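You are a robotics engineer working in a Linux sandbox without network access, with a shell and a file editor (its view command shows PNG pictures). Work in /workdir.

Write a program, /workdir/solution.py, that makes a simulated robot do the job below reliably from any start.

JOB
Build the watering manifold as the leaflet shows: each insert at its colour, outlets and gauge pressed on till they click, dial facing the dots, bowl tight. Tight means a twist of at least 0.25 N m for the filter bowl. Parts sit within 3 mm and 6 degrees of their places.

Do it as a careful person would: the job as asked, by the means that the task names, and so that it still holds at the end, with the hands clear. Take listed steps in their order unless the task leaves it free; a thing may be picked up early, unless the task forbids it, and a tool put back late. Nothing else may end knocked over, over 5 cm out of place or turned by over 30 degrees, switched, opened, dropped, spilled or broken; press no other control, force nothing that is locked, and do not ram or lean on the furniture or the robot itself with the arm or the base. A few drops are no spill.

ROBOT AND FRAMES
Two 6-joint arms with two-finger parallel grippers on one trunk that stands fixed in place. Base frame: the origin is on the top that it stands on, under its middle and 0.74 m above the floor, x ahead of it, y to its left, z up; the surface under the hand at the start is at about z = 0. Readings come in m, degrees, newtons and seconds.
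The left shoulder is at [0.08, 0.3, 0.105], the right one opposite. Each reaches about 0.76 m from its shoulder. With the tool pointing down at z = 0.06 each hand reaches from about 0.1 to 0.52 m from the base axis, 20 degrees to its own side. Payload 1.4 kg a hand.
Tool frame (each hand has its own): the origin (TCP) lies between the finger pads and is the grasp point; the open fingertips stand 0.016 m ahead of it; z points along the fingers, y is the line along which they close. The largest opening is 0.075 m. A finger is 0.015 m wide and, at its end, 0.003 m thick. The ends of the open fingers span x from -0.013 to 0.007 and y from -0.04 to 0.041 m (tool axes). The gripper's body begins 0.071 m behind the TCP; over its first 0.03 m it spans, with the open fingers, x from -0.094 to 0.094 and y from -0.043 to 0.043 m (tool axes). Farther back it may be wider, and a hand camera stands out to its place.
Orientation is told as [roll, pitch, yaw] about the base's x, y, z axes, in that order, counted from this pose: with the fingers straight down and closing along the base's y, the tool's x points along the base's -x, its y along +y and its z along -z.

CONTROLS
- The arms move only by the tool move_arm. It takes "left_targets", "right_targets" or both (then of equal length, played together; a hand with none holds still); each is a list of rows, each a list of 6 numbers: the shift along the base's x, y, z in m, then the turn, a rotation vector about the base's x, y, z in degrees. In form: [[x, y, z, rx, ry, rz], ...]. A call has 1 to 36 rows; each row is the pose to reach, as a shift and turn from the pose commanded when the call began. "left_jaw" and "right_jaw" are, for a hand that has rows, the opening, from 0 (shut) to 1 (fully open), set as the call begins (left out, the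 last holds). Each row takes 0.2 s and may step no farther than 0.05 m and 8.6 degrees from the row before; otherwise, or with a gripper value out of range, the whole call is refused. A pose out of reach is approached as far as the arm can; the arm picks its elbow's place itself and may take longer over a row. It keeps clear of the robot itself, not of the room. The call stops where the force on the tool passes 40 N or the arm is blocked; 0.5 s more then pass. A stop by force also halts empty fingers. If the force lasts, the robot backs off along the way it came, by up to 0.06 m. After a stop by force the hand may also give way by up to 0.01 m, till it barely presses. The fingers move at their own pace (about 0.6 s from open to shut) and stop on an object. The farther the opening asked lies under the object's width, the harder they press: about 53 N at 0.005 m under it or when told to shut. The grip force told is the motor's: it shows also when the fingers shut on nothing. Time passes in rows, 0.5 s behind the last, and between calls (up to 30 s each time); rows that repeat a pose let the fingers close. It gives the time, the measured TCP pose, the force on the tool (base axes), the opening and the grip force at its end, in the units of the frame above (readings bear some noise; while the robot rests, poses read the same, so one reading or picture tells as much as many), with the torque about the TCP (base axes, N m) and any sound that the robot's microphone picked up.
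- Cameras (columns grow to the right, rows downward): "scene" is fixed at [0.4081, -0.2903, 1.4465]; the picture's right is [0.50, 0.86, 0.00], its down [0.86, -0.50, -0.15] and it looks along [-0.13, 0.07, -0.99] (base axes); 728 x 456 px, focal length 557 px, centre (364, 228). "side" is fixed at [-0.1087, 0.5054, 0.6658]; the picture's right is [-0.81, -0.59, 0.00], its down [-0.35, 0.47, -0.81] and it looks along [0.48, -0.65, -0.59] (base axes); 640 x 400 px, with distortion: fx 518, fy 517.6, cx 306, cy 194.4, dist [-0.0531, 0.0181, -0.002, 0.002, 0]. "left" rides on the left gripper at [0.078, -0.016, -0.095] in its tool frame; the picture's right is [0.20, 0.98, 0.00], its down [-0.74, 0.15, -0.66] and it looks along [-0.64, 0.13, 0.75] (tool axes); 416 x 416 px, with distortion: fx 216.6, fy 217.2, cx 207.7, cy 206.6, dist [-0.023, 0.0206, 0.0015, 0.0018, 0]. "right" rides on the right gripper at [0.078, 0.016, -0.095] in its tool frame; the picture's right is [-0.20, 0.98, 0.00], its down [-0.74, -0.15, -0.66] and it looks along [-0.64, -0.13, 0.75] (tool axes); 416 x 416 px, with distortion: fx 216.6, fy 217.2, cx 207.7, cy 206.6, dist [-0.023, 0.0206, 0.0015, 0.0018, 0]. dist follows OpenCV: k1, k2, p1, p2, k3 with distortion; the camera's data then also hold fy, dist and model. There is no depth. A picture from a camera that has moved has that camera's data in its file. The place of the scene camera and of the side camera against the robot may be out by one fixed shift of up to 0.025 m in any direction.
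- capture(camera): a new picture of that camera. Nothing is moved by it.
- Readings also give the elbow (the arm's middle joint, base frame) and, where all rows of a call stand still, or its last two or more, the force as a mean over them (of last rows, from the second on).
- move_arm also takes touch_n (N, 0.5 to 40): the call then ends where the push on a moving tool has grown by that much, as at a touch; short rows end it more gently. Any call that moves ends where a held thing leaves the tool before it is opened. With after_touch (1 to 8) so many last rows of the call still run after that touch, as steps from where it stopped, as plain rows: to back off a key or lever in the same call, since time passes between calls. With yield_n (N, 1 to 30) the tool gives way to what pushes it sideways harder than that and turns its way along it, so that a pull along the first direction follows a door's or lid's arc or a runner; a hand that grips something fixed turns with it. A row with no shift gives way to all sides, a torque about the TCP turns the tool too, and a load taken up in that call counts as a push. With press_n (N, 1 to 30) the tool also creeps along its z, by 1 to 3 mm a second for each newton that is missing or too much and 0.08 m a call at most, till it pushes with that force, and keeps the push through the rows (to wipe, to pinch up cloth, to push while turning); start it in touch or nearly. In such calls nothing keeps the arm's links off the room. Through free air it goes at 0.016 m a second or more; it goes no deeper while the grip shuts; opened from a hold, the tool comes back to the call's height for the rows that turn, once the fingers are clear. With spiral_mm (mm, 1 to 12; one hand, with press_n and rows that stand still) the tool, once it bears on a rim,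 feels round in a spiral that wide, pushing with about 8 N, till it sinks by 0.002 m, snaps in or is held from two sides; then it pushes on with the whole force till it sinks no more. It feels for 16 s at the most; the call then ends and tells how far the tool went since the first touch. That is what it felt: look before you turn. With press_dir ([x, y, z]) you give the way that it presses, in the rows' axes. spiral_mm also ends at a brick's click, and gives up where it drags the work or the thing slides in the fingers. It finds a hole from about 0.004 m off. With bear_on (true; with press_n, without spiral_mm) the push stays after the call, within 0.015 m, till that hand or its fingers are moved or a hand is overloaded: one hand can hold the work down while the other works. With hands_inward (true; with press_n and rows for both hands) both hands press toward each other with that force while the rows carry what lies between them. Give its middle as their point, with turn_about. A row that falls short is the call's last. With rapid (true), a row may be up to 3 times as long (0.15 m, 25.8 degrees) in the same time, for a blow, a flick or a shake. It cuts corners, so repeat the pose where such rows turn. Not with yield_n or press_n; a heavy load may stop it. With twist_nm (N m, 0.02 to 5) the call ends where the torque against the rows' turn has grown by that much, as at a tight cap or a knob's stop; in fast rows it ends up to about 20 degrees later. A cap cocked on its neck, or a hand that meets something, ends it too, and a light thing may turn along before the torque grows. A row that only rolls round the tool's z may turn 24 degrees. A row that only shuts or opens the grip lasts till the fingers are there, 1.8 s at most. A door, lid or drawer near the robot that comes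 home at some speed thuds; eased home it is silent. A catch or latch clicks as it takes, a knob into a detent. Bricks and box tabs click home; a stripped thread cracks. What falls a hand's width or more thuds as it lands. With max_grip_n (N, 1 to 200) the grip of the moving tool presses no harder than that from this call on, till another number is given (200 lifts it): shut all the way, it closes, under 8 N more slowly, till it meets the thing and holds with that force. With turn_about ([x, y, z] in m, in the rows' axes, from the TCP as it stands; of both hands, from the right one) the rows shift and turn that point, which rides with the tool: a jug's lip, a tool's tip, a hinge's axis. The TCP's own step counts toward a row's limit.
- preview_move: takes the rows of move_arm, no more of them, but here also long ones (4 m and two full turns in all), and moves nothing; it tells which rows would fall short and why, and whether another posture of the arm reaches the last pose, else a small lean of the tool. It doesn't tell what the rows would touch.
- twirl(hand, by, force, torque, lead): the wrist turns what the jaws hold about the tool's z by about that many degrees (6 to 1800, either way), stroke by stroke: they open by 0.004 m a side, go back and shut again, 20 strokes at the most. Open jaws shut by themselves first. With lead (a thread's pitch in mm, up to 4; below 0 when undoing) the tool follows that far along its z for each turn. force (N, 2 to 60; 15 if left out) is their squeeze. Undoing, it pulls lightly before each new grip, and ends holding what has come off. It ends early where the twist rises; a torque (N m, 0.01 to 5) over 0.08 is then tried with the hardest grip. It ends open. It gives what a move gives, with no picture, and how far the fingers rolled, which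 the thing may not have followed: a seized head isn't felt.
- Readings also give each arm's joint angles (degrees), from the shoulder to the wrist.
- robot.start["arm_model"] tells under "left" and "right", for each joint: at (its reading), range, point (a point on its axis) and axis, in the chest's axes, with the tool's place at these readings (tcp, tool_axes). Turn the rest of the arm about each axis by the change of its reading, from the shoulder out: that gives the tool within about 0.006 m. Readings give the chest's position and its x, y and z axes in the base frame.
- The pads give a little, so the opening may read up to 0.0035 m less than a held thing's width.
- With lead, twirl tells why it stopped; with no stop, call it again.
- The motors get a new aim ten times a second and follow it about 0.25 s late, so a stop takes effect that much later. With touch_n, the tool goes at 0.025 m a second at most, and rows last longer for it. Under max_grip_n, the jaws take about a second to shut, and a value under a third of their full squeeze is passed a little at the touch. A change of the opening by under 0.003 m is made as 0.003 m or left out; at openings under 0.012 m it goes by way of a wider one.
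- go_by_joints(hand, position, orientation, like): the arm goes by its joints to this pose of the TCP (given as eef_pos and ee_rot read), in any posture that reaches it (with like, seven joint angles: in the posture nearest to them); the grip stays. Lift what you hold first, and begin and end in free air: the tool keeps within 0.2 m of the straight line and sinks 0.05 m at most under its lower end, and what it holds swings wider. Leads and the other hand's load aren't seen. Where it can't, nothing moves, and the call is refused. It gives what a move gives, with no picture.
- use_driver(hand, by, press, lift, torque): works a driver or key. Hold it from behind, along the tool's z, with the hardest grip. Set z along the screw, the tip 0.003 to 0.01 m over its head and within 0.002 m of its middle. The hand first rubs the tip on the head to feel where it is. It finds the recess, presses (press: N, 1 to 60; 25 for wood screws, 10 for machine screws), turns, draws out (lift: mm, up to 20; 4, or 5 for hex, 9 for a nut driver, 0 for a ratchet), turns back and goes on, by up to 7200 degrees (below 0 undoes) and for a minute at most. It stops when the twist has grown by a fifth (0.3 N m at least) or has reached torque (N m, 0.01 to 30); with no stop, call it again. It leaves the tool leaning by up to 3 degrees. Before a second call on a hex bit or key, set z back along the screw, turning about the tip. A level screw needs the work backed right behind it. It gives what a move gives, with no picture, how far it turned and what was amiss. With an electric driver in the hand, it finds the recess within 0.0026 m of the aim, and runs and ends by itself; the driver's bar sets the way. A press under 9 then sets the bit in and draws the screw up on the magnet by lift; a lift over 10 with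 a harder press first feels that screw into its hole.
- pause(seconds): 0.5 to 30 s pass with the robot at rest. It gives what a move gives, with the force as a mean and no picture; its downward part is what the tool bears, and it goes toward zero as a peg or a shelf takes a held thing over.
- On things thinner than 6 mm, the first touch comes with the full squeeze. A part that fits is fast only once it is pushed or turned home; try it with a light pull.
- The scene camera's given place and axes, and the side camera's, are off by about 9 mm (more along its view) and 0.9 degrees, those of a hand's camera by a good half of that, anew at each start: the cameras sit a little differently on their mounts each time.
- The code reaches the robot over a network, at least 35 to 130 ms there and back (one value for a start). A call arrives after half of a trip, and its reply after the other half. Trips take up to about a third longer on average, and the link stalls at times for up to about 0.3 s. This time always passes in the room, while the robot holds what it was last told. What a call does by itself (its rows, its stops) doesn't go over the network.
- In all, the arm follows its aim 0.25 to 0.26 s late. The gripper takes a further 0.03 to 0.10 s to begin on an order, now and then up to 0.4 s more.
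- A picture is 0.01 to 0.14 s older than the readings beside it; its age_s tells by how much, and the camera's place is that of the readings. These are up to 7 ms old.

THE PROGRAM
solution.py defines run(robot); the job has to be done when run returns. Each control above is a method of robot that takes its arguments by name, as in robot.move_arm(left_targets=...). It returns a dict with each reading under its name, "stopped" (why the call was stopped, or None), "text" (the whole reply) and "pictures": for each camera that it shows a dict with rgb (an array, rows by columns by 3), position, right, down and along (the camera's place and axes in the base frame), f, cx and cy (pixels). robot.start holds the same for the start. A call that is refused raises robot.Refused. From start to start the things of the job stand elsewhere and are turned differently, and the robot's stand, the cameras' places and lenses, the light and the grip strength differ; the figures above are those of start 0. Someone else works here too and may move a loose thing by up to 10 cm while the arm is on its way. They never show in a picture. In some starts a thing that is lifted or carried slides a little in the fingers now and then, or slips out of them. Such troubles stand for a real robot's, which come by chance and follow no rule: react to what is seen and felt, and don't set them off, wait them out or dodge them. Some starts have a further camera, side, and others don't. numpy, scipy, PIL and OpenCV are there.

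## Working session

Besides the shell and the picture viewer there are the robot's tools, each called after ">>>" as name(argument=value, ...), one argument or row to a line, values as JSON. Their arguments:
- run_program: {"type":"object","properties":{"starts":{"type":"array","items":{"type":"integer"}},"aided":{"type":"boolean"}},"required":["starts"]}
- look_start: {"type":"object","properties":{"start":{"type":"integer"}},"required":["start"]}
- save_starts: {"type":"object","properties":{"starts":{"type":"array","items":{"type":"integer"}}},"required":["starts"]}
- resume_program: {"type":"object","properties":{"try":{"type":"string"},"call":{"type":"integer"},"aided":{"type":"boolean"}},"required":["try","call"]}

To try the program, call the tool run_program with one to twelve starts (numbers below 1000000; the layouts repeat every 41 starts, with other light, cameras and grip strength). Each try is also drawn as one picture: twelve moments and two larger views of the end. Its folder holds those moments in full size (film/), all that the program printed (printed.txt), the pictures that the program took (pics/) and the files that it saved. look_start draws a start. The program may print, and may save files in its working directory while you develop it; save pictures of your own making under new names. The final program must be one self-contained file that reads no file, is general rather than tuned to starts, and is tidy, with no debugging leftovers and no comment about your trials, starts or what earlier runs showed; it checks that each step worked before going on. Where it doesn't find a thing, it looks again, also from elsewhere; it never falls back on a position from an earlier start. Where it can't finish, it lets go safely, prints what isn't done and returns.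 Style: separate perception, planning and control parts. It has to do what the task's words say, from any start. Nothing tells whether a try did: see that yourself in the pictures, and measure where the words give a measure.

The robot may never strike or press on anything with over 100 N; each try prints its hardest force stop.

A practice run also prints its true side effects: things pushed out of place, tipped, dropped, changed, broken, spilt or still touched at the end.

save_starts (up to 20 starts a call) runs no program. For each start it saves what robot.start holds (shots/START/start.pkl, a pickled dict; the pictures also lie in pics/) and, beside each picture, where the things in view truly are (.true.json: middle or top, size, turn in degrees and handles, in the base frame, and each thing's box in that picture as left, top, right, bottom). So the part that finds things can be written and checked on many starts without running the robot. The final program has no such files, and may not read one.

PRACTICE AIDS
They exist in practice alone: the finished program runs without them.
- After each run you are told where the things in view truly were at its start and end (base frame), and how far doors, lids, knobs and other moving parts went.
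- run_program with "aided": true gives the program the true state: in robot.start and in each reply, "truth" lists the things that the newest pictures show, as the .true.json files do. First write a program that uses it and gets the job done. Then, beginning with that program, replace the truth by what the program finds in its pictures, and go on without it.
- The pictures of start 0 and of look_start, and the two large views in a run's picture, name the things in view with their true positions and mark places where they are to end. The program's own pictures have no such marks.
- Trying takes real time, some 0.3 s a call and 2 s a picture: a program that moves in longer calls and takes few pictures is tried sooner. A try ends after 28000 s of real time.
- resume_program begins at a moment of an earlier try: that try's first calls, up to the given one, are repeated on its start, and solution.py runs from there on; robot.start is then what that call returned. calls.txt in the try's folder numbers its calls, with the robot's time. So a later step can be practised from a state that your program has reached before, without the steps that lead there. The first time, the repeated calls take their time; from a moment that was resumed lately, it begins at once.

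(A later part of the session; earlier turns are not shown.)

```bash
cd /workdir; cat src/a_geometry.py src/b_models.py
```

```text
"""Builds the watering manifold as its leaflet shows.

The order is the leaflet's: inserts, outlets, seal ring, filter screen, bowl, gauge.
The file has these parts: geometry, models, perception, planning, control and the job.
Lengths are in mm and angles in degrees; a pose is a 4 x 4 matrix. The world frame is the
robot's base frame with the bench top at z = 0.
"""
import contextlib
import copy
import functools
import itertools
from dataclasses import dataclass, field, replace

import cv2
import numpy as np
from scipy.optimize import least_squares, linear_sum_assignment
from scipy.spatial.transform import Rotation

cv2.setNumThreads(1)

# ======================================================================================
# Geometry
# ======================================================================================

UP = np.array([0.0, 0.0, 1.0])
RAD = np.pi / 180


def shift(x=0.0, y=0.0, z=0.0):
    pose = np.eye(4)
    pose[:3, 3] = x, y, z
    return pose


def turn(axis, angle):
    """Pose turned about the x (0), y (1) or z (2) axis."""
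    i, j = (axis + 1) % 3, (axis + 2) % 3
    pose = np.eye(4)
    pose[i, i] = pose[j, j] = np.cos(angle * RAD)
    pose[j, i] = np.sin(angle * RAD)
    pose[i, j] = -pose[j, i]
    return pose


def flat(x, y, yaw, z=0.0):
    return shift(x, y, z) @ turn(2, yaw)


def inverse(pose):
    out = np.eye(4)
    out[:3, :3] = pose[:3, :3].T
    out[:3, 3] = -out[:3, :3] @ pose[:3, 3]
    return out


def place(pose, points):
    return np.asarray(points, float) @ pose[:3, :3].T + pose[:3, 3]


def nudged(pose, step, about=None):
    """The pose after a shift and a rotation vector in world axes, turning about a point."""
    about = pose[:3, 3] if about is None else about
    rotation = cv2.Rodrigues(np.asarray(step[3:], float) * RAD)[0]
    out = np.eye(4)
    out[:3, :3] = rotation @ pose[:3, :3]
    out[:3, 3] = rotation @ (pose[:3, 3] - about) + about + step[:3]
    return out


def gap(start, end, local=(0, 0, 0)):
    """Shift of a point that rides with the pose, and rotation vector, from start to end."""
    rotation = Rotation.from_matrix(end[:3, :3] @ start[:3, :3].T).as_rotvec(degrees=True)
    return np.r_[place(end, local) - place(start, local), rotation]


def length(vector):
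    return np.linalg.norm(vector, axis=-1)


def unit(vector):
    return vector / (length(vector)[..., None] + 1e-12)


def heading(vector):
    return np.arctan2(vector[1], vector[0]) / RAD


def lean(pose):
    """Angle between the pose's z axis and the vertical."""
    return np.arccos(np.clip(pose[2, 2], -1, 1)) / RAD


def wrap(angle):
    return (angle + 180) % 360 - 180


def circle(radius, z=0.0, count=32, x=0.0, y=0.0):
    angles = (np.arange(count) + 0.5) * 2 * np.pi / count
    return np.c_[x + radius * np.cos(angles), y + radius * np.sin(angles), np.full(count, float(z))]


def corners(low, high):
    return np.array(list(itertools.product(*zip(low, high))), float)


def along(points, spacing):
    """Points spread evenly along a polyline, and the line's direction at each."""
    points = np.asarray(points, float)
    spots, directions = [], []
        count = max(1, round(length(b - a) / spacing))
        spots.append(a + np.outer((np.arange(count) + 0.5) / count, b - a))
        directions.append(np.tile(unit(b - a), (count, 1)))
    return np.vstack(spots), np.vstack(directions)


# ----- The arm. Joints: swing, three pitches, side bend, roll about the tool's z. -----

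DOWN = np.diag([-1.0, 1.0, -1.0, 1.0])
ARM_BASE = {"left": np.array([60.0, 300.0, 105.0]), "right": np.array([60.0, -300.0, 105.0])}
JOINT_AXIS = (2, 1, 1, 1, 0, 2)
JOINT_AT = ((0, 0, 0), (20, 0, 0), (0, 0, 264), (-60, 0, 245), (0, 0, 74), (0, 0, 0))
TCP_AT = np.array([44.0, 0.0, 166.3])
JOINT_LOW = np.array([-148.0, -88, 2, -88, -88, -118])
JOINT_HIGH = np.array([148.0, 118, 175, 88, 88, 118])


def hand_pose(point, yaw, pitch=0.0):
    """Fingers down, turned by yaw; a positive pitch raises the hand's camera."""
    return flat(point[0], point[1], yaw, point[2]) @ DOWN @ turn(1, pitch)


def link_poses(side, joints):
    """Poses of the six links and, last, of the tool."""
    pose, poses = shift(*ARM_BASE[side]), []
    for axis, at, angle in zip(JOINT_AXIS, JOINT_AT, joints):
        step = turn(axis, angle)
        step[:3, 3] = at
        pose = pose @ step
        poses.append(pose)
    return poses + [pose @ shift(*TCP_AT)]


def forward(side, joints):
    return link_poses(side, joints)[-1]


def solve_joints(side, tool):
    """Joint angles for one tool pose or a stack of them, with the elbow up; NaN where it is too far."""
    wrist = tool[..., :3, 3] - tool[..., :3, :3] @ TCP_AT - ARM_BASE[side]
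    swing = np.arctan2(wrist[..., 1], wrist[..., 0])
    across = np.cos(swing)[..., None] * tool[..., 1, :3] - np.sin(swing)[..., None] * tool[..., 0, :3]
    outward = np.cos(swing) * tool[..., 0, 2] + np.sin(swing) * tool[..., 1, 2]
    pitch = np.arctan2(outward, tool[..., 2, 2]) % (2 * np.pi)
    bend, roll = -np.arcsin(np.clip(across[..., 2], -1, 1)), np.arctan2(across[..., 0], across[..., 1])
    upper, fore, hand = JOINT_AT[2][2], length(JOINT_AT[3]), JOINT_AT[4][2]
    out = length(wrist[..., :2]) - JOINT_AT[1][0] - hand * np.sin(pitch)
    high = wrist[..., 2] - hand * np.cos(pitch)
    cosine = (out ** 2 + high ** 2 - upper ** 2 - fore ** 2) / (2 * upper * fore)
    fold = np.arccos(np.where(np.abs(cosine) <= 1, cosine, np.nan))
    shoulder = np.arctan2(out, high) - np.arctan2(fore * np.sin(fold), upper + fore * cosine)
    elbow = fold + np.arctan2(-JOINT_AT[3][0], JOINT_AT[3][2])
    return np.stack([swing, shoulder, elbow, pitch - shoulder - elbow, bend, roll], -1) / RAD


def joint_margin(joints):
    """Degrees left to the nearest joint's end; negative where there is no such posture."""
    return np.nan_to_num(np.minimum(joints - JOINT_LOW, JOINT_HIGH - joints).min(-1), nan=-90)


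# ======================================================================================
# Models: what the things look like and how much room they take
# ======================================================================================

@dataclass
class Piece:
    """A convex piece of one material. A face has a normal and shows only from that side."""
    material: str
    points: np.ndarray
    level: float
    normal: np.ndarray = None


@dataclass
class Solid:
    """A box, or an upright cylinder, for keeping clear of."""
    pose: np.ndarray
    half: np.ndarray
    is_round: bool = False


class Room:
    """The solids that an arm has to keep clear of."""

    def __init__(self, solids):
        poses = np.array([solid.pose for solid in solids])
        self.axes, self.centres = poses[:, :3, :3], poses[:, :3, 3]
        self.half = np.array([solid.half for solid in solids], float)
        self.is_round = np.array([solid.is_round for solid in solids])
        self.extent = (np.abs(self.axes) @ self.half[..., None])[..., 0]

    def gaps(self, points, margins=0.0, enough=25.0):
        """The least gap between the points and each solid that is near them."""
        low, high = ((points.T - margins).min(1) - enough, (points.T + margins).max(1) + enough)
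        near = ((self.centres + self.extent > low) & (self.centres - self.extent < high)).all(1)
        local = np.abs((points - self.centres[near, None]) @ self.axes[near])
        is_round = self.is_round[near]
        local[is_round, :, 0] = np.hypot(local[is_round, :, 0], local[is_round, :, 1])
        local[is_round, :, 1] = -1e3
        beyond = local - self.half[near, None]
        distance = length(np.maximum(beyond, 0)) + np.minimum(beyond.max(2), 0)
        return np.r_[(distance - margins).min(1), enough]


@dataclass
class Shape:
    """Pieces stacked along z, with the foot at z = 0."""
    pieces: list = field(default_factory=list)
    solids: list = field(default_factory=list)

    def drum(self, material, radius, low, high, bevel=0.0, x=0.0):
        rings = [(radius, low + bevel), (radius, high - bevel)]
        rings += [(radius - bevel, low), (radius - bevel, high)] if bevel else []
        points = np.vstack([circle(r, z, x=x) for r, z in rings])
        self.pieces.append(Piece(material, points, (low + high) / 2))
        half = np.array([radius, radius, (high - low) / 2])
        self.solids.append(Solid(shift(x, 0, (low + high) / 2), half, True))
        return self

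    def block(self, material, low, high):
        low, high = np.array(low, float), np.array(high, float)
        self.pieces.append(Piece(material, corners(low, high), (low[2] + high[2]) / 2))
        self.solids.append(Solid(shift(*(low + high) / 2), (high - low) / 2))
        return self

    def face(self, material, points, normal=UP):
        """Paints a flat patch on the piece that was added last."""
        self.pieces.append(Piece(material, points, self.pieces[-1].level, np.array(normal, float)))
        return self

    def points(self):
        return np.vstack([piece.points for piece in self.pieces])

    def middle(self):
        return (self.points.min(0) + self.points.max(0)) / 2


# ----- The manifold. Its frame lies on the bench under the middle port; x runs from the
# filter head along the ports, and the dots are on the -y side. -----

COLOURS = ("blue", "yellow", "red", "white", "green")
PORT_X = (-100.0, -50.0, 0.0, 50.0, 100.0)
GAUGE_X, HEAD_X = -155.0, -220.2
BOARD_LOW, BOARD_HIGH = (-299.7, -61.7, 0.0), (148.8, 44.6, 12.0)
DOT_Y, DOT_RADIUS = -33.85, 8.93
BODY_HALF, BODY_TOP, HEAD_RADIUS = 18.56, 42.0, 29.6
PORT_TOP, GAUGE_PORT_TOP, NECK_TOP = 55.0, 57.0, 59.5


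def board_shape():
    top = BOARD_HIGH[2]
    shape = Shape().block("wood", BOARD_LOW, BOARD_HIGH)
    for colour, x in zip(COLOURS, PORT_X):
        shape.face(colour, circle(DOT_RADIUS, top, x=x, y=DOT_Y))
    shape.block("dark", (-254, -BODY_HALF, top), (120, BODY_HALF, BODY_TOP))
    shape.drum("dark", HEAD_RADIUS, top, BODY_TOP, x=HEAD_X)
    shape.block("brass", (-282, -10, 16), (-254, 10, 37))
    shape.drum("dark", 18.5, BODY_TOP, NECK_TOP, x=HEAD_X)
    shape.drum("brass", 11, BODY_TOP, GAUGE_PORT_TOP, x=GAUGE_X)
    for x in PORT_X:
        shape.drum("dark", 10.5, BODY_TOP, PORT_TOP, x=x)
    return shape


def insert_shape(colour):
    return Shape().drum(colour, 5.2, 0, 12.2, 1.1).drum(colour, 8.5, 12.2, 28, 0.7)


def gauge_shape():
    """The dial faces -y."""
    shape = Shape().drum("brass", 4.8, 0, 13.3, 0.8).block("brass", (-7, -7, 13.3), (7, 7, 24))
    dial = shift(z=45) @ turn(0, 90)
    shape.pieces.append(Piece("case", place(dial, Shape().drum("case", 21.8, -10, 10, 1.2).points), 45))
    shape.solids.append(Solid(dial, np.array([22.0, 22, 10]), True))
    shape.face("white", place(dial, circle(19.8, 10.4)), (0, -1, 0))
    return shape.face("back", place(dial, circle(21, -9.5)), (0, 1, 0))


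def leaflet_shape():
    """A sheet that leans back from its lower edge, which runs along x."""
    sheet = turn(0, LEAFLET_SLOPE)
    points = place(sheet, corners((-LEAFLET_HALF, 0, 0), (LEAFLET_HALF, LEAFLET_TALL, 0)))
    solid = Solid(sheet @ shift(0, LEAFLET_TALL / 2, -40), np.array([LEAFLET_HALF, LEAFLET_TALL / 2, 40]))
    return Shape([Piece("white", points, 0)], [solid])


def case_shape():
    shape = Shape().block("paint", (-172, -77, 0), (172, 77, 115))
    shape.solids.append(Solid(shift(z=130), np.array([60.0, 10, 15])))
    return shape


LEAFLET_HALF, LEAFLET_TALL, LEAFLET_SLOPE = 210.0, 300.0, 60.0
BOARD = board_shape()
SHAPES = {
    "board": BOARD,
    **{colour: insert_shape(colour) for colour in COLOURS},
    "outlet": Shape().drum("glass", 14.75, 0, 34.4, 1.5).drum("dark", 14.9, 34.4, 36.2, 0.5)
                     .drum("dark", 3.2, 36.2, 54, 0.8),
    "ring": Shape().drum("red", 28, 0, 6).face("hollow", circle(20, 6)),
    "screen": Shape().drum("orange", 12, 0, 21).drum("mesh", 11.7, 21, 50).drum("orange", 12, 50, 70),
    "bowl": Shape().drum("blue", 25.5, 0, 18.5).drum("blue", 24.5, 18.5, 69.5).drum("blue", 23, 64, 77, 2.8),
    "gauge": gauge_shape(),
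    "rest": Shape().drum("wood", 23, 0, 8).face("wood", circle(16, 11)),
    "strip": Shape().block("wood", (-110, -20, 0), (110, 20, 18)),
    "holder": Shape().block("wood", (-25, -25, 0), (25, 25, 22)),
    "case": case_shape(),
    "leaflet": leaflet_shape(),
    "hose": Shape().drum("dark", 107, 0, 63).face("hollow", circle(80, 32)),
}

STRIP_FLOOR, HOLDER_FLOOR, RING_REST = 6.0, 9.0, 8.0
MAST = np.linspace((0, 0, 0), (-125, 0, 640), 9)
WORK_AREA = np.array([(-620.0, -340), (520, 440)])      # in the board's frame; walls may stand past its high ends
LARGE = ("leaflet", "case", "hose")
PEGS = (*COLOURS, "screen", "gauge")        # parts that go into a hole
PARTS = {**dict.fromkeys(COLOURS, 1), "outlet": 5, "ring": 1, "screen": 1, "bowl": 1, "gauge": 1}


@dataclass(eq=False)
class Thing:
    kind: str
    pose: np.ndarray
    sunk: bool = False          # its stem is in a hole
    mounted: bool = False
    grain: float = 1.0          # size of a pixel on it when it was last seen
    share: float = 0.0          # of its edges that were found then
    rivals: tuple = ()          # all readings that the picture allowed then

    @property
    def shape(self):
        """What can be seen of it."""
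        return Shape(SHAPES[self.kind].pieces[1:], SHAPES[self.kind].solids) if self.sunk else SHAPES[self.kind]

    @property
    def middle(self):
        return place(self.pose, SHAPES[self.kind].middle)

    @property
    def points(self):
        return place(self.pose, SHAPES[self.kind].points)

    @property
    def solids(self):
        return [Solid(self.pose @ solid.pose, solid.half, solid.is_round) for solid in self.shape.solids]


def lying(kind, x, y, yaw, z=0.0, flip=False):
    """A part on its side, with its middle over (x, y) and its top end toward yaw; a gauge dial up, or flipped."""
    shape = SHAPES[kind]
    rise = shape.points[:, 1].max()
    return flat(x, y, yaw, z + rise) @ turn(1, 90) @ turn(2, 90 if flip else -90) @ shift(z=-shape.middle[2])


# ----- A finger, in the tool frame; its thickness counts outward from the pad. -----

FINGER_TIP, FINGER_FRONT = 16.0, 5.0
FINGER_Z = np.array([16, 14, 10, 0, -10, -20, -30, -40, -47, -62])
FINGER_THICK = np.array([2.6, 3.0, 3.7, 5.49, 7.21, 11.22, 15.44, 19.62, 22.5, 23.0])
FINGER_BACK = np.array([-4.0, -6.4, -11.1, -21.88, -30.59, -39.42, -48.21, -57.0, -75.0, -94.0])
FULL_OPENING = 75.0


def pad_recess(z):
    return -0.54 + 0.06 * (FINGER_TIP - z)


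def finger_points(sign, opening, rows):
    """Corners of the stretch of one finger between the given rows of its profile."""
    z, back, thick = FINGER_Z[rows], FINGER_BACK[rows], FINGER_THICK[rows]
    points = np.vstack([np.c_[x + 0 * z, y, z] for x in (FINGER_FRONT, back) for y in (pad_recess(z), thick)])
    points[:, 1] = sign * (points[:, 1] + opening / 2)
    return points
```

```bash
cd /workdir; sed -n 1,520p src/c_perception.py
```

```text
# ======================================================================================
# Perception
# ======================================================================================

# A colour is told by log(R/G), log(B/G) and log brightness, each against the bench top.
# For each material: its share of a picture, then mean, spread and correlations (12, 13, 23).
MATERIALS = {
#MAT
}
COLOUR_LOW, COLOUR_STEP, COLOUR_CELLS = np.array([-1.2, -1.7, -2.2]), np.array([0.025, 0.025, 0.1]), (128, 128, 36)


def evidence_tables():
    """For each material and colour cell: the log odds that a pixel shows that material."""
    cells = np.stack(np.meshgrid(*map(np.arange, COLOUR_CELLS), indexing="ij"), -1).reshape(-1, 3)
    colours = (COLOUR_LOW + (cells + 0.5) * COLOUR_STEP).astype(np.float32)
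    density, anything = {}, 1e-3
    for name, (share, mean, spread, (ab, ac, bc)) in MATERIALS.items():
        root = np.linalg.cholesky(np.array([[1, ab, ac], [ab, 1, bc], [ac, bc, 1]]) * np.outer(spread, spread))
        squared = (((colours - mean) @ np.linalg.inv(root).T) ** 2).sum(1)
        density[name] = (0.07 / np.linalg.det(root) * (1 + squared / 8) ** -5.5).astype(np.float32)
        anything = anything + share * density[name]
    return {name: np.clip(np.log(value / anything + 1e-9), -3, 3).astype(np.float32)
            for name, value in density.items()}


EVIDENCE = evidence_tables()


def told_camera(picture):
    """The camera's pose as the robot tells it."""
    pose = shift(*np.array(picture["position"]) * 1000)
    u, _, v = np.linalg.svd(np.array([picture["right"], picture["down"], picture["along"]]).T)
    pose[:3, :3] = u @ v
    return pose


def sample(image, pixels, border=None):
    pixels = np.asarray(pixels, np.float32)
    grid = pixels if pixels.ndim == 3 else pixels[None]
    mode = cv2.BORDER_REPLICATE if border is None else cv2.BORDER_CONSTANT
    values = cv2.remap(image, grid[..., 0], grid[..., 1], cv2.INTER_LINEAR, borderMode=mode, borderValue=border or 0)
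    return values if pixels.ndim == 3 else values[0]


def fill_hull(image, pixels, value):
    hull = cv2.convexHull(np.round(np.clip(pixels, -3000, 3000) * 16).astype(np.int32))
    cv2.fillConvexPoly(image, hull, value, shift=4)


class View:
    """An undistorted picture with its camera's pose.

    One mask tells which pixels are in the open, another which of those are still unexplained.
    """

    def __init__(self, picture, pose):
        self.focal = np.array([picture["f"], picture.get("fy", picture["f"])])
        self.centre = np.array([picture["cx"], picture["cy"]])
        self.rgb = np.asarray(picture["rgb"], np.float32)
        self.size = self.rgb.shape[1::-1]
        if np.any(picture.get("dist", 0)):
            lens = np.array([[self.focal[0], 0, self.centre[0]], [0, self.focal[1], self.centre[1]], [0, 0, 1]])
            maps = cv2.initUndistortRectifyMap(lens, np.array(picture["dist"], float), None, lens,
                                               self.size, cv2.CV_32FC1)
            self.rgb = np.maximum(cv2.remap(self.rgb, *maps, cv2.INTER_CUBIC, borderMode=cv2.BORDER_REPLICATE), 0)
        self.pose = pose
        self.open, self.fresh = np.ones((2, *self.rgb.shape[:2]), np.float32)
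        self.cells = None

    def without(self, points):
        """The same view with a convex thing hidden."""
        view = copy.copy(self)
        view.open, view.fresh = self.open.copy(), self.fresh.copy()
        view.hide(points, 3)
        return view

    @property
    def eye(self):
        return self.pose[:3, 3]

    def project(self, points):
        local = (np.asarray(points) - self.eye) @ self.pose[:3, :3]
        return local[..., :2] / np.maximum(local[..., 2:], 5) * self.focal + self.centre

    def on_plane(self, pixels, z):
        pixels = np.asarray(pixels, float)
        rays = np.c_[(pixels - self.centre) / self.focal, np.ones(len(pixels))] @ self.pose[:3, :3].T
        return self.eye + rays * ((z - self.eye[2]) / np.minimum(rays[:, 2], -0.02))[:, None]

    def in_front(self, points):
        return (np.atleast_2d(points) - self.eye) @ self.pose[:3, 2] > 20

    def sees(self, points):
        return (sample(self.open, self.project(np.atleast_2d(points)), 0) > 0.99) & self.in_front(points)

    def hide(self, points, margin=2):
        """Marks the outline of a convex thing as not in the open."""
        pixels = self.project(points)
        fill_hull(self.open, (pixels[:, None] + circle(margin, count=8)[:, :2]).reshape(-1, 2), 0)
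        self.fresh *= self.open

    def colours(self):
        """Colour features, with the most common greenish colour of the picture as the bench's."""
        logs = np.log(cv2.GaussianBlur(self.rgb, (0, 0), 0.6) + 12)
        features = np.dstack([logs[..., 0] - logs[..., 1], logs[..., 2] - logs[..., 1], logs.mean(2)])
        rows, columns = np.nonzero(self.open[::4, ::4])
        ground = self.on_plane(np.c_[columns, rows] * 4, 0)
        some = features[::4, ::4][rows, columns]
        greenish = (some[:, 0] > -0.35) & (some[:, 0] < 0.06) & (some[:, 0] + some[:, 1] < -0.08) & (some[:, 2] > 4.2)
        on_bench = greenish & (length((ground[:, :2] - (330, -200)) / (270, 500)) < 1)
        some = some[on_bench if on_bench.sum() > 100 else greenish if greenish.any() else slice(None)]
        bench = np.median(some, axis=0)
        for reach in (0.12, 0.08):
            near = length((some - bench) / (1, 1, 5)) < reach
            bench = np.median(some[near], axis=0) if near.any() else bench
        return features - bench

    def evidence(self, material):
        if self.cells is None:
            cells = np.clip((self.colours() - COLOUR_LOW) / COLOUR_STEP, 0, np.subtract(COLOUR_CELLS, 1))
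            self.cells = np.ravel_multi_index(cells.astype(int).transpose(2, 0, 1), COLOUR_CELLS)
        return EVIDENCE[material][self.cells]

    def bare(self):
        return np.maximum(self.evidence("bench"), self.evidence("shadow")) > -0.7


def visible_pieces(shape, pose, eye):
    """The pieces that face the eye, the farthest first. Of a gauge's steel, what is upright mirrors the bench."""
    eye = place(inverse(pose), eye)
    looks = {"case": "mirror", "back": "steel"} if abs(pose[2, 1]) > 0.7 else {"case": "steel", "back": "mirror"}
    pieces = [replace(piece, material=looks[piece.material]) if piece.material in looks else piece
              for piece in shape.pieces if piece.normal is None or (eye - piece.points[0]) @ piece.normal > 0]
    return sorted(pieces, key=lambda piece: -abs(piece.level - eye[2]))


# ----- Coarse search: slide a drawing of the thing over the colour evidence. -----

def match(view, shape, poses, reach, cell, ranked=True):
    """Slides each pose along the bench by up to reach; gives (score, pose) pairs, if ranked the best first.

    The picture and the drawing are both cast onto a level plane through the thing. The score
    is the evidence summed over the drawing, in mm2, less the like colour just around it.
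    """
    middle = place(poses[0], shape.middle)

    def cast(points):
        rays = points - view.eye
        return (view.eye + rays * ((middle[2] - view.eye[2]) / np.minimum(rays[:, 2:], -8)) - middle)[:, :2] / cell

    half = int(min(max(np.abs(cast(place(pose, shape.points))).max() for pose in poses), 150)) + 4
    slide = int(np.ceil(reach / cell))
    steps = np.arange(-half - slide, half + slide + 1) * cell
    pixels = view.project(middle + np.dstack([*np.meshgrid(steps, steps), np.zeros((len(steps),) * 2)]))
    shown = [visible_pieces(shape, pose, view.eye) for pose in poses]
    materials = sorted({piece.material for pieces in shown for piece in pieces} & set(MATERIALS))
    layers = [sample(view.evidence(material) * view.fresh, pixels, 0) for material in materials]
    alike = np.maximum(np.max(layers, axis=0), 0)
    results = []
    for pose, pieces in zip(poses, shown):
        drawing = np.zeros((2 * half + 1,) * 2, np.uint8)
        for piece in pieces:
            label = materials.index(piece.material) + 1 if piece.material in materials else 255
            fill_hull(drawing, cast(place(pose, piece.points)) + half, label)
        body = (drawing > 0).astype(np.uint8)
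        rim = cv2.dilate(body, np.ones((7, 7), np.uint8)) - cv2.dilate(body, np.ones((3, 3), np.uint8))
        score = -0.7 * cv2.matchTemplate(alike, rim.astype(np.float32), cv2.TM_CCORR)
        for label, layer in enumerate(layers, 1):
            score += cv2.matchTemplate(layer, (drawing == label).astype(np.float32), cv2.TM_CCORR)
        _, best, _, (column, row) = cv2.minMaxLoc(score)
        results.append((best * cell ** 2, shift((column - slide) * cell, (row - slide) * cell) @ pose))
    return sorted(results, key=lambda result: -result[0]) if ranked else results


def agreement(view, shape, pose):
    """Mean evidence over the thing's drawing (-3 to 3), and the share of it that is in the open."""
    drawing, pieces = draw(view, shape, pose)
    total = count = 0.0
    for label, piece in enumerate(pieces, 1):
        if piece.material in MATERIALS:
            weights = view.fresh[drawing == label]
            total += view.evidence(piece.material)[drawing == label] @ weights
            count += weights.sum()
    whole = cv2.contourArea(cv2.convexHull(view.project(place(pose, shape.points)).astype(np.float32)))
    return total / max(count, 1), view.fresh[drawing > 0].sum() / max(whole, 1)


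def stands_out(view, shape, pose):
    """Whether bare bench, or what is known already, shows around the thing."""
    body = (draw(view, shape, pose)[0] > 0).astype(np.uint8)
    around = cv2.dilate(body, np.ones((13, 13), np.uint8)) > cv2.dilate(body, np.ones((5, 5), np.uint8))
    return (view.bare()[around] | (view.fresh[around] == 0)).mean() > 0.55


def draw(view, shape, pose):
    pieces = visible_pieces(shape, pose, view.eye)
    drawing = np.zeros(view.open.shape, np.uint8)
    for label, piece in enumerate(pieces, 1):
        fill_hull(drawing, view.project(place(pose, piece.points)), label)
    return drawing, pieces


# ----- Fine fit: pull a model's edges onto the picture's edges. -----

@dataclass
class Edges:
    """Points of a model, the picture's normal at each, and how far off the picture's edge lies."""
    points: np.ndarray
    normals: np.ndarray
    offsets: np.ndarray
    weights: np.ndarray


def scan_lines(view, points, normals, reach):
    steps = np.arange(-reach - 1.5, reach + 1.6, 0.5)
    return steps[2:-2], view.project(points)[:, None] + steps[:, None] * normals[:, None]


def strongest(points, normals, steps, strength, reach, gate=1.0):
    """Picks the strongest step near the middle of each scan line, to a fraction of a pixel."""
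    rows = np.arange(len(points))
    peaks = (strength[:, 1:-1] >= strength[:, :-2]) & (strength[:, 1:-1] >= strength[:, 2:])
    merit = (strength * gate * np.exp(-0.5 * (steps / reach) ** 2))[:, 1:-1] * peaks
    best = merit.argmax(1) + 1
    before, peak, after = (strength[rows, best + k] for k in (-1, 0, 1))
    offsets = steps[best] + 0.25 * np.clip((before - after) / np.minimum(before - 2 * peak + after, -1e-6), -2, 2)
    return Edges(points, normals, offsets, np.clip((merit[rows, best - 1] - 6) / 30, 0, 1))


def marked_edges(view, points, tangents, outward, contrast, reach):
    """Finds edges whose change of colour, going outward, is known."""
    pixels = view.project(points)
    normals = unit((view.project(points + 0.1 * tangents) - pixels)[:, ::-1] * (1, -1))
    across = ((view.project(points + outward) - pixels) * normals).sum(1)
    normals *= np.sign(across)[:, None]
    steps, lines = scan_lines(view, points, normals, reach)
    signal = (sample(view.rgb, lines) * unit(contrast)[:, None]).sum(2)
    edges = strongest(points, normals, steps, signal[:, 4:] - signal[:, :-4], reach)
    edges.weights *= (sample(view.open, pixels, 0) > 0.99) & (np.abs(across) > 0.3)
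    return edges


def leaving(view, material, lines):
    """For each step along the scan lines: how sure it is that the material ends there, from 0 to 1."""
    if material == "mirror":
        return GATES[0]
    evidence = np.max([sample(view.evidence(name), lines) for name in {material, "white" if material == "steel" else material}], 0)
    inward = np.pad(evidence, ((0, 0), (2, 2)), "edge")
    return np.clip((inward[:, :-8] - inward[:, 8:]) / 2, GATES[1] if material == "steel" else 0, 1)


import os
GATES = eval(os.environ.get("GATES", "0.6, 0.5"))


def shape_edges(view, shape, pose, reach):
    """Finds the outlines between the thing's materials and around it."""
    drawing, pieces = draw(view, shape, pose)
    names = np.array([""] + [piece.material for piece in pieces])
    limit = np.subtract(view.size, 1)
    found = []
    for piece in (p for p in pieces if p.material in (*MATERIALS, "hollow", "mirror")):
        world = place(pose, piece.points)
        pixels = view.project(world)
        loop = cv2.convexHull(pixels.astype(np.float32), returnPoints=False)[:, 0]
        loop = np.r_[loop, loop[0]]
        run = np.r_[0, np.cumsum(length(np.diff(pixels[loop], axis=0)))]
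        if not 6 < run[-1] < 3000:
            continue
        spots = np.arange(0.7, run[-1], max(2.0, run[-1] / 120))
        points = np.stack([np.interp(spots, run, world[loop, k]) for k in range(3)], 1)
        index = np.searchsorted(run, spots)
        normals = unit(pixels[loop[index]] - pixels[loop[index - 1]])[:, ::-1] * (1, -1)
        pixels = view.project(points)
        inner, outer = (names[drawing[tuple(np.clip(np.round(pixels + side * normals), 0, limit).astype(int).T[::-1])]]
                        for side in (-1.2, 2.0))
        keep = (inner == piece.material) & (outer != piece.material)
        keep &= sample(view.open, pixels + 2 * normals, 0) * sample(view.open, pixels - 2 * normals, 0) > 0.99
        material = piece.material
        if material == "hollow":
            material, normals = shape.pieces[0].material, -normals
        if keep.any():
            steps, lines = scan_lines(view, points[keep], normals[keep], reach + 0.5)
            colours = sample(view.rgb, lines)
            found.append(strongest(points[keep], normals[keep], steps, length(colours[:, 4:] - colours[:, :-4]),
                                   reach, leaving(view, material, lines)))
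    if not found:
        return Edges(np.zeros((0, 3)), np.zeros((0, 2)), np.zeros(0), np.zeros(0))
    return Edges(*(np.concatenate([getattr(e, name) for e in found]) for name in Edges.__annotations__))


def spread(shifts, turns, axes=np.eye(4)):
    """Information matrix of a pose that is known within these deviations along the given axes."""
    both = np.kron(np.eye(2), axes[:3, :3])
    return both @ np.diag(1.0 / np.r_[np.broadcast_to(shifts, 3), np.broadcast_to(turns, 3)] ** 2) @ both.T


@dataclass
class Fit:
    pose: np.ndarray
    support: float
    share: float
    information: np.ndarray


def fit_pose(views, find_edges, pose, prior, pivot, reaches=(3, 2.5, 2, 2), expected=None, swell=1e-3):
    """Robust least squares on the edges that find_edges(view, pose, reach) gives.

    The prior is the information about the expected pose, at the pivot (in the thing's frame).
    All edges may seem swollen alike, by about swell pixels, so that size tells little of distance.
    The support is the number of edge points that lie on the model at the end; share is their share.
    """
    expected = pose if expected is None else expected
    known = np.pad(prior, (0, 1))
    known[6, 6] = swell ** -2
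    for reach in reaches:
        about = place(pose, pivot)
        rows, offsets, weights = [], [], []
        for view in views:
            edges = find_edges(view, pose, reach)
            local = (edges.points - view.eye) @ view.pose[:3, :3]
            scaled = edges.normals * view.focal / local[:, 2:]
            push = np.c_[scaled, -(scaled * local[:, :2]).sum(1) / local[:, 2]] @ view.pose[:3, :3].T
            rows.append(np.c_[push, np.cross(edges.points - about, push) * RAD, np.ones(len(push))])
            offsets.append(edges.offsets)
            weights.append(edges.weights)
        rows, offsets, weights = np.vstack(rows), np.concatenate(offsets), np.concatenate(weights)
        step, pull = np.zeros(7), np.r_[prior @ gap(pose, expected, pivot), 0]
        for width in (reach / 2, reach / 3, reach / 4, reach / 4):
            robust = weights / (1 + ((offsets - rows @ step) / width) ** 2) / EDGE_NOISE ** 2
            information = rows.T @ (rows * robust[:, None])
            step = np.linalg.solve(information + known, rows.T @ (robust * offsets) + pull)
        pose = nudged(pose, step[:6], about)
    support = float(((np.abs(offsets - rows @ step) < 0.8) & (weights > 0.1)).sum())
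    return Fit(pose, support, support / max(len(offsets), 1), information[:6, :6])


EDGE_NOISE = 0.8


def fit_shape(views, shape, pose, prior, **options):
    return fit_pose(views, lambda view, now, reach: shape_edges(view, shape, now, reach),
                    pose, prior, shape.middle, swell=0.4, **options)


# ----- The board as the landmark for all cameras. -----

def board_marks():
    """Edge points with outward direction, colour change and the range of facing that shows them."""
    dots = ((50, 90, 170), (215, 175, 40), (200, 50, 50), (215, 205, 195), (60, 135, 60))
    wood, top, marks = np.array([190, 135, 85]), BOARD_HIGH[2], []

    def add(points, outward, contrast, facing=(-1, 1)):
        marks.append(np.c_[points, np.broadcast_to(outward, points.shape),
                           np.tile(np.r_[contrast, facing], (len(points), 1))])

    def add_circle(x, y, z, radius, count, *more):
        add(circle(radius, z, count, x, y), circle(1, 0, count), *more)

    for x, dot in zip(PORT_X, dots):
        add_circle(x, DOT_Y, top, DOT_RADIUS, 24, wood - dot)
        add_circle(x, 0, 54.47, 5.77, 16, (1, 1, 1))
    add_circle(GAUGE_X, 0, 56.65, 5.24, 16, (1, 1, 0))
    add_circle(GAUGE_X, 0, 56.65, 10.79, 24, (-1, -0.8, 0.5), (-1, 0))
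    add_circle(HEAD_X, 0, 59.23, 13.3, 32, (1, 1, 1), (0, 1))
    foot = circle(HEAD_RADIUS, top, 48, HEAD_X)
    foot = foot[np.abs(foot[:, 1]) > 23]
    add(foot, unit(foot - (HEAD_X, 0, top)), (1, 0.5, 0), (0.1, 1))
    (x0, y0, _), (x1, y1, _) = BOARD_LOW, BOARD_HIGH
    for a, b, outward in (((x0, y0), (x1, y0), (0, -1, 0)), ((x0, y1), (x1, y1), (0, 1, 0)),
                          ((x0, y0), (x0, y1), (-1, 0, 0)), ((x1, y0), (x1, y1), (1, 0, 0))):
        add(along([(*a, top), (*b, top)], 7)[0], outward, (-1, 1, 0.3), (-1, 0.02))
        add(along([(*a, 0), (*b, 0)], 14)[0], outward, (-1, 1, 0.3), (0.1, 1))
    for side in (-1, 1):
        add(along([(-185, side * BODY_HALF, top), (115, side * BODY_HALF, top)], 7)[0],
            (0, side, 0), (1, 0.5, 0), (0.1, 1))
    return np.vstack(marks)


BOARD_MARKS = board_marks()


def board_edges(view, pose, reach, mounted=()):
    """Finds the board's marks, but for those behind the manifold or a mounted part (points, in its frame)."""
    points, outward, contrast, facing = np.split(BOARD_MARKS, (3, 6, 9), axis=1)
    eye = place(inverse(pose), view.eye)
    sight = unit(eye - points)
    turned = (outward * sight).sum(1)
    shown = (turned > facing[:, 0]) & (turned < facing[:, 1])

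    def crossing(z):
        return (points + sight * ((z - points[:, 2]) / sight[:, 2])[:, None]).T[:2]

    for z in (18, 26, 34, BODY_TOP, PORT_TOP):
        x, y = crossing(z)
        behind = (np.abs(y) < (BODY_HALF + 1.5 if z <= BODY_TOP else 12)) & (x > -285) & (x < 122)
        behind |= np.hypot(x - HEAD_X, y) < (HEAD_RADIUS + 2 if z <= BODY_TOP else 20)
        shown &= ~behind | (points[:, 2] > 20) | (facing[:, 0] > 0) & (points[:, 2] > 5)
    for part in mounted:
        low, high = part.min(0), part.max(0)
        for z in np.arange(high[2], low[2], -6):
            x, y = crossing(z)
            shown &= (np.hypot(x - (low[0] + high[0]) / 2, y) > (high[0] - low[0]) / 2 + 2) | (points[:, 2] > z)
    world = place(pose, points)
    shown &= view.sees(world)
    shown[0] |= not shown.any()
    outward = outward[shown] @ pose[:3, :3].T
    return marked_edges(view, world[shown], np.cross(pose[:3, 2], outward), outward, contrast[shown], reach)


# ----- The fingers, which tell where a hand's camera sits on its mount. -----

def hide_gripper(view, tool, opening, margin=2):
    for sign in (-1, 1):
        for rows in (slice(0, 5), slice(4, 8), slice(7, None)):
            view.hide(place(tool, finger_points(sign, opening, rows)), margin)
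    view.hide(place(tool, corners((-94, -65, -110), (8, 65, -56))), margin + 2)


def finger_marks(opening):
    """Edge points of both fingers in the tool frame, with tangent and outward direction."""
    marks = []
    for sign in (-1, 1):
        z = FINGER_Z[1:-1]
        outer = np.c_[FINGER_FRONT + 0 * z, FINGER_THICK[1:-1], z]
        inner = np.c_[FINGER_BACK[1:7], pad_recess(z[:6]), z[:6]]
        tip = [(FINGER_FRONT, 0.6, FINGER_TIP), (FINGER_FRONT, 1.6, FINGER_TIP)]
        for line, outward, spacing in ((outer, (0, 1, 0), 2), (inner, (0, -1, 0), 3), (tip, (0, 0, 1), 0.25)):
            points, tangents = along((np.array(line) + (0, opening / 2, 0)) * (1, sign, 1), spacing)
            marks.append(np.c_[points, tangents, np.tile(np.multiply(outward, (1, sign, 1)), (len(points), 1))])
    return np.split(np.vstack(marks), 3, axis=1)


def find_camera_mount(pictures, nominal, opening):
    """The camera's pose in the tool frame, from pictures of the open fingers; None if unclear."""
    view = View({**pictures[0], "rgb": np.mean([p["rgb"] for p in pictures], axis=0)}, nominal)
    points, tangents, outward = finger_marks(opening)
    brightness = cv2.GaussianBlur(np.log(view.rgb.mean(2) + 20), (0, 0), 1)
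    random, best = np.random.default_rng(0), np.zeros(3)
    for scatter in (6, 3, 1.5, 0.7):
        shifts = best + (random.normal(size=(600, 3)) * scatter * (0.7, 0.7, 1.4)) @ nominal[:3, :3].T
        shifts[0] = best
        pixels = view.project(points + shifts[:, None])
        aside = 2 * unit(view.project(points + 0.1 * outward + shifts[:, None]) - pixels)
        steps = np.clip(sample(brightness, pixels + aside) - sample(brightness, pixels - aside), -0.2, 0.4)
        best = shifts[steps.sum(1).argmax()]

    def edges(seen, tool, reach):
        return marked_edges(seen, place(tool, points), tangents, outward, np.ones_like(points), reach)

    fit = fit_pose([view], edges, shift(*best), spread((3.5, 3.5, 6), 0.35, nominal), nominal[:3, 3],
                   (4, 3, 2, 2), np.eye(4))
    return inverse(fit.pose) @ nominal if fit.support > 0.7 * len(points) else None


def find_board(view):
    """The board's pose from an overview, in which it may stand anywhere on the bench."""
    about = BOARD.middle * (1, 1, 0)
    poses = [flat(330, -200, yaw) @ shift(*-about) for yaw in range(0, 360, 6)]
    pose = match(view, BOARD, poses, 360, 7)[0][1]
    pose = match(view, BOARD, [nudged(pose, (0, 0, 0, 0, 0, yaw), place(pose, about)) for yaw in range(-4, 5)], 12, 2.5)
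    return fit_pose([view], board_edges, pose[0][1], spread((30, 30, 20), (0.7, 0.7, 10)), about, (3, 2, 1.5, 1.5))


def sight_board(view, board, mounted, pivot, doubt):
    """The board as a hand camera shows it, if it is within doubt mm of its expected pose; else None."""
    local = place(inverse(board), pivot)
    prior = spread(doubt, doubt / 6 + 0.5)
    starts = [board]
    if doubt > 8:
        poses = [nudged(board, (0, 0, z, 0, 0, yaw), pivot) for z in (-10, 0, 10) for yaw in range(-10, 11, 2)]
        starts += [pose for _, pose in match(view, BOARD, poses, doubt, 3)[:4]]
    reaches = (9, 7, 5, 4, 3, 2, 2) if doubt > 8 else (5, 3, 2, 2)
    edges = functools.partial(board_edges, mounted=mounted)
    fit = max((fit_pose([view], edges, start, prior, local, reaches) for start in starts),
              key=lambda candidate: candidate.support)
    return fit if fit.support > (60 if doubt > 8 else 25) and fit.share > 0.55 else None


class Calibration:
    """How an arm truly stands for given readings, learnt from sightings of the board.

    The unknowns are the joints' offsets, their sag under the arm's weight, the pose of the
    arm's foot, and the camera's pose on its mount.
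    """
    GUESS = np.r_[np.zeros(6), 0.2, 1.0, 0.4, 0, 0, 0, 0, -0.6, 0, np.zeros(6)]
    DOUBT = np.r_[3, 3, 3, 4, 4, 4, 0.2, 0.4, 0.3, 10, 10, 1.5, 0.25, 0.35, 0.001, 3.5, 3.5, 6, 0.35, 0.35, 0.35]

    def __init__(self, side, mount):
        self.side, self.base_mount = side, mount
        self.doubt, self.sightings = self.DOUBT.copy(), []
        self.take(self.GUESS)

    def take(self, values):
        self.values = values
        self.foot = nudged(np.eye(4), values[9:15], ARM_BASE[self.side])
        self.mount = nudged(self.base_mount, values[15:])

    def set_mount(self, mount):
        self.base_mount = self.mount = mount
        self.doubt[15:] = 0.8, 0.8, 0.8, 0.3, 0.3, 0.3

    def error(self, joints):
        upper, hand, bend = joints[..., 1] * RAD, joints[..., 1:4].sum(-1) * RAD, joints[..., 4] * RAD
        load = np.stack([np.sin(upper), np.sin(hand) * np.cos(bend), np.sin(bend) * np.cos(hand)], -1)
        return self.values[:6] + load * self.values[6:9] @ np.eye(6)[[1, 3, 4]]

    def tool(self, read):
        return self.foot @ forward(self.side, read + self.error(read))

    def readings_for(self, tool):
        """The joint readings at which the tool has this pose."""
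        joints = solve_joints(self.side, inverse(self.foot) @ tool)
        return joints - self.error(joints - self.error(joints))

    def add(self, read, view, fit, pivot):
        noise = np.linalg.inv(fit.information + spread(30, 10)) + np.linalg.inv(spread(0.45, 0.25))
```

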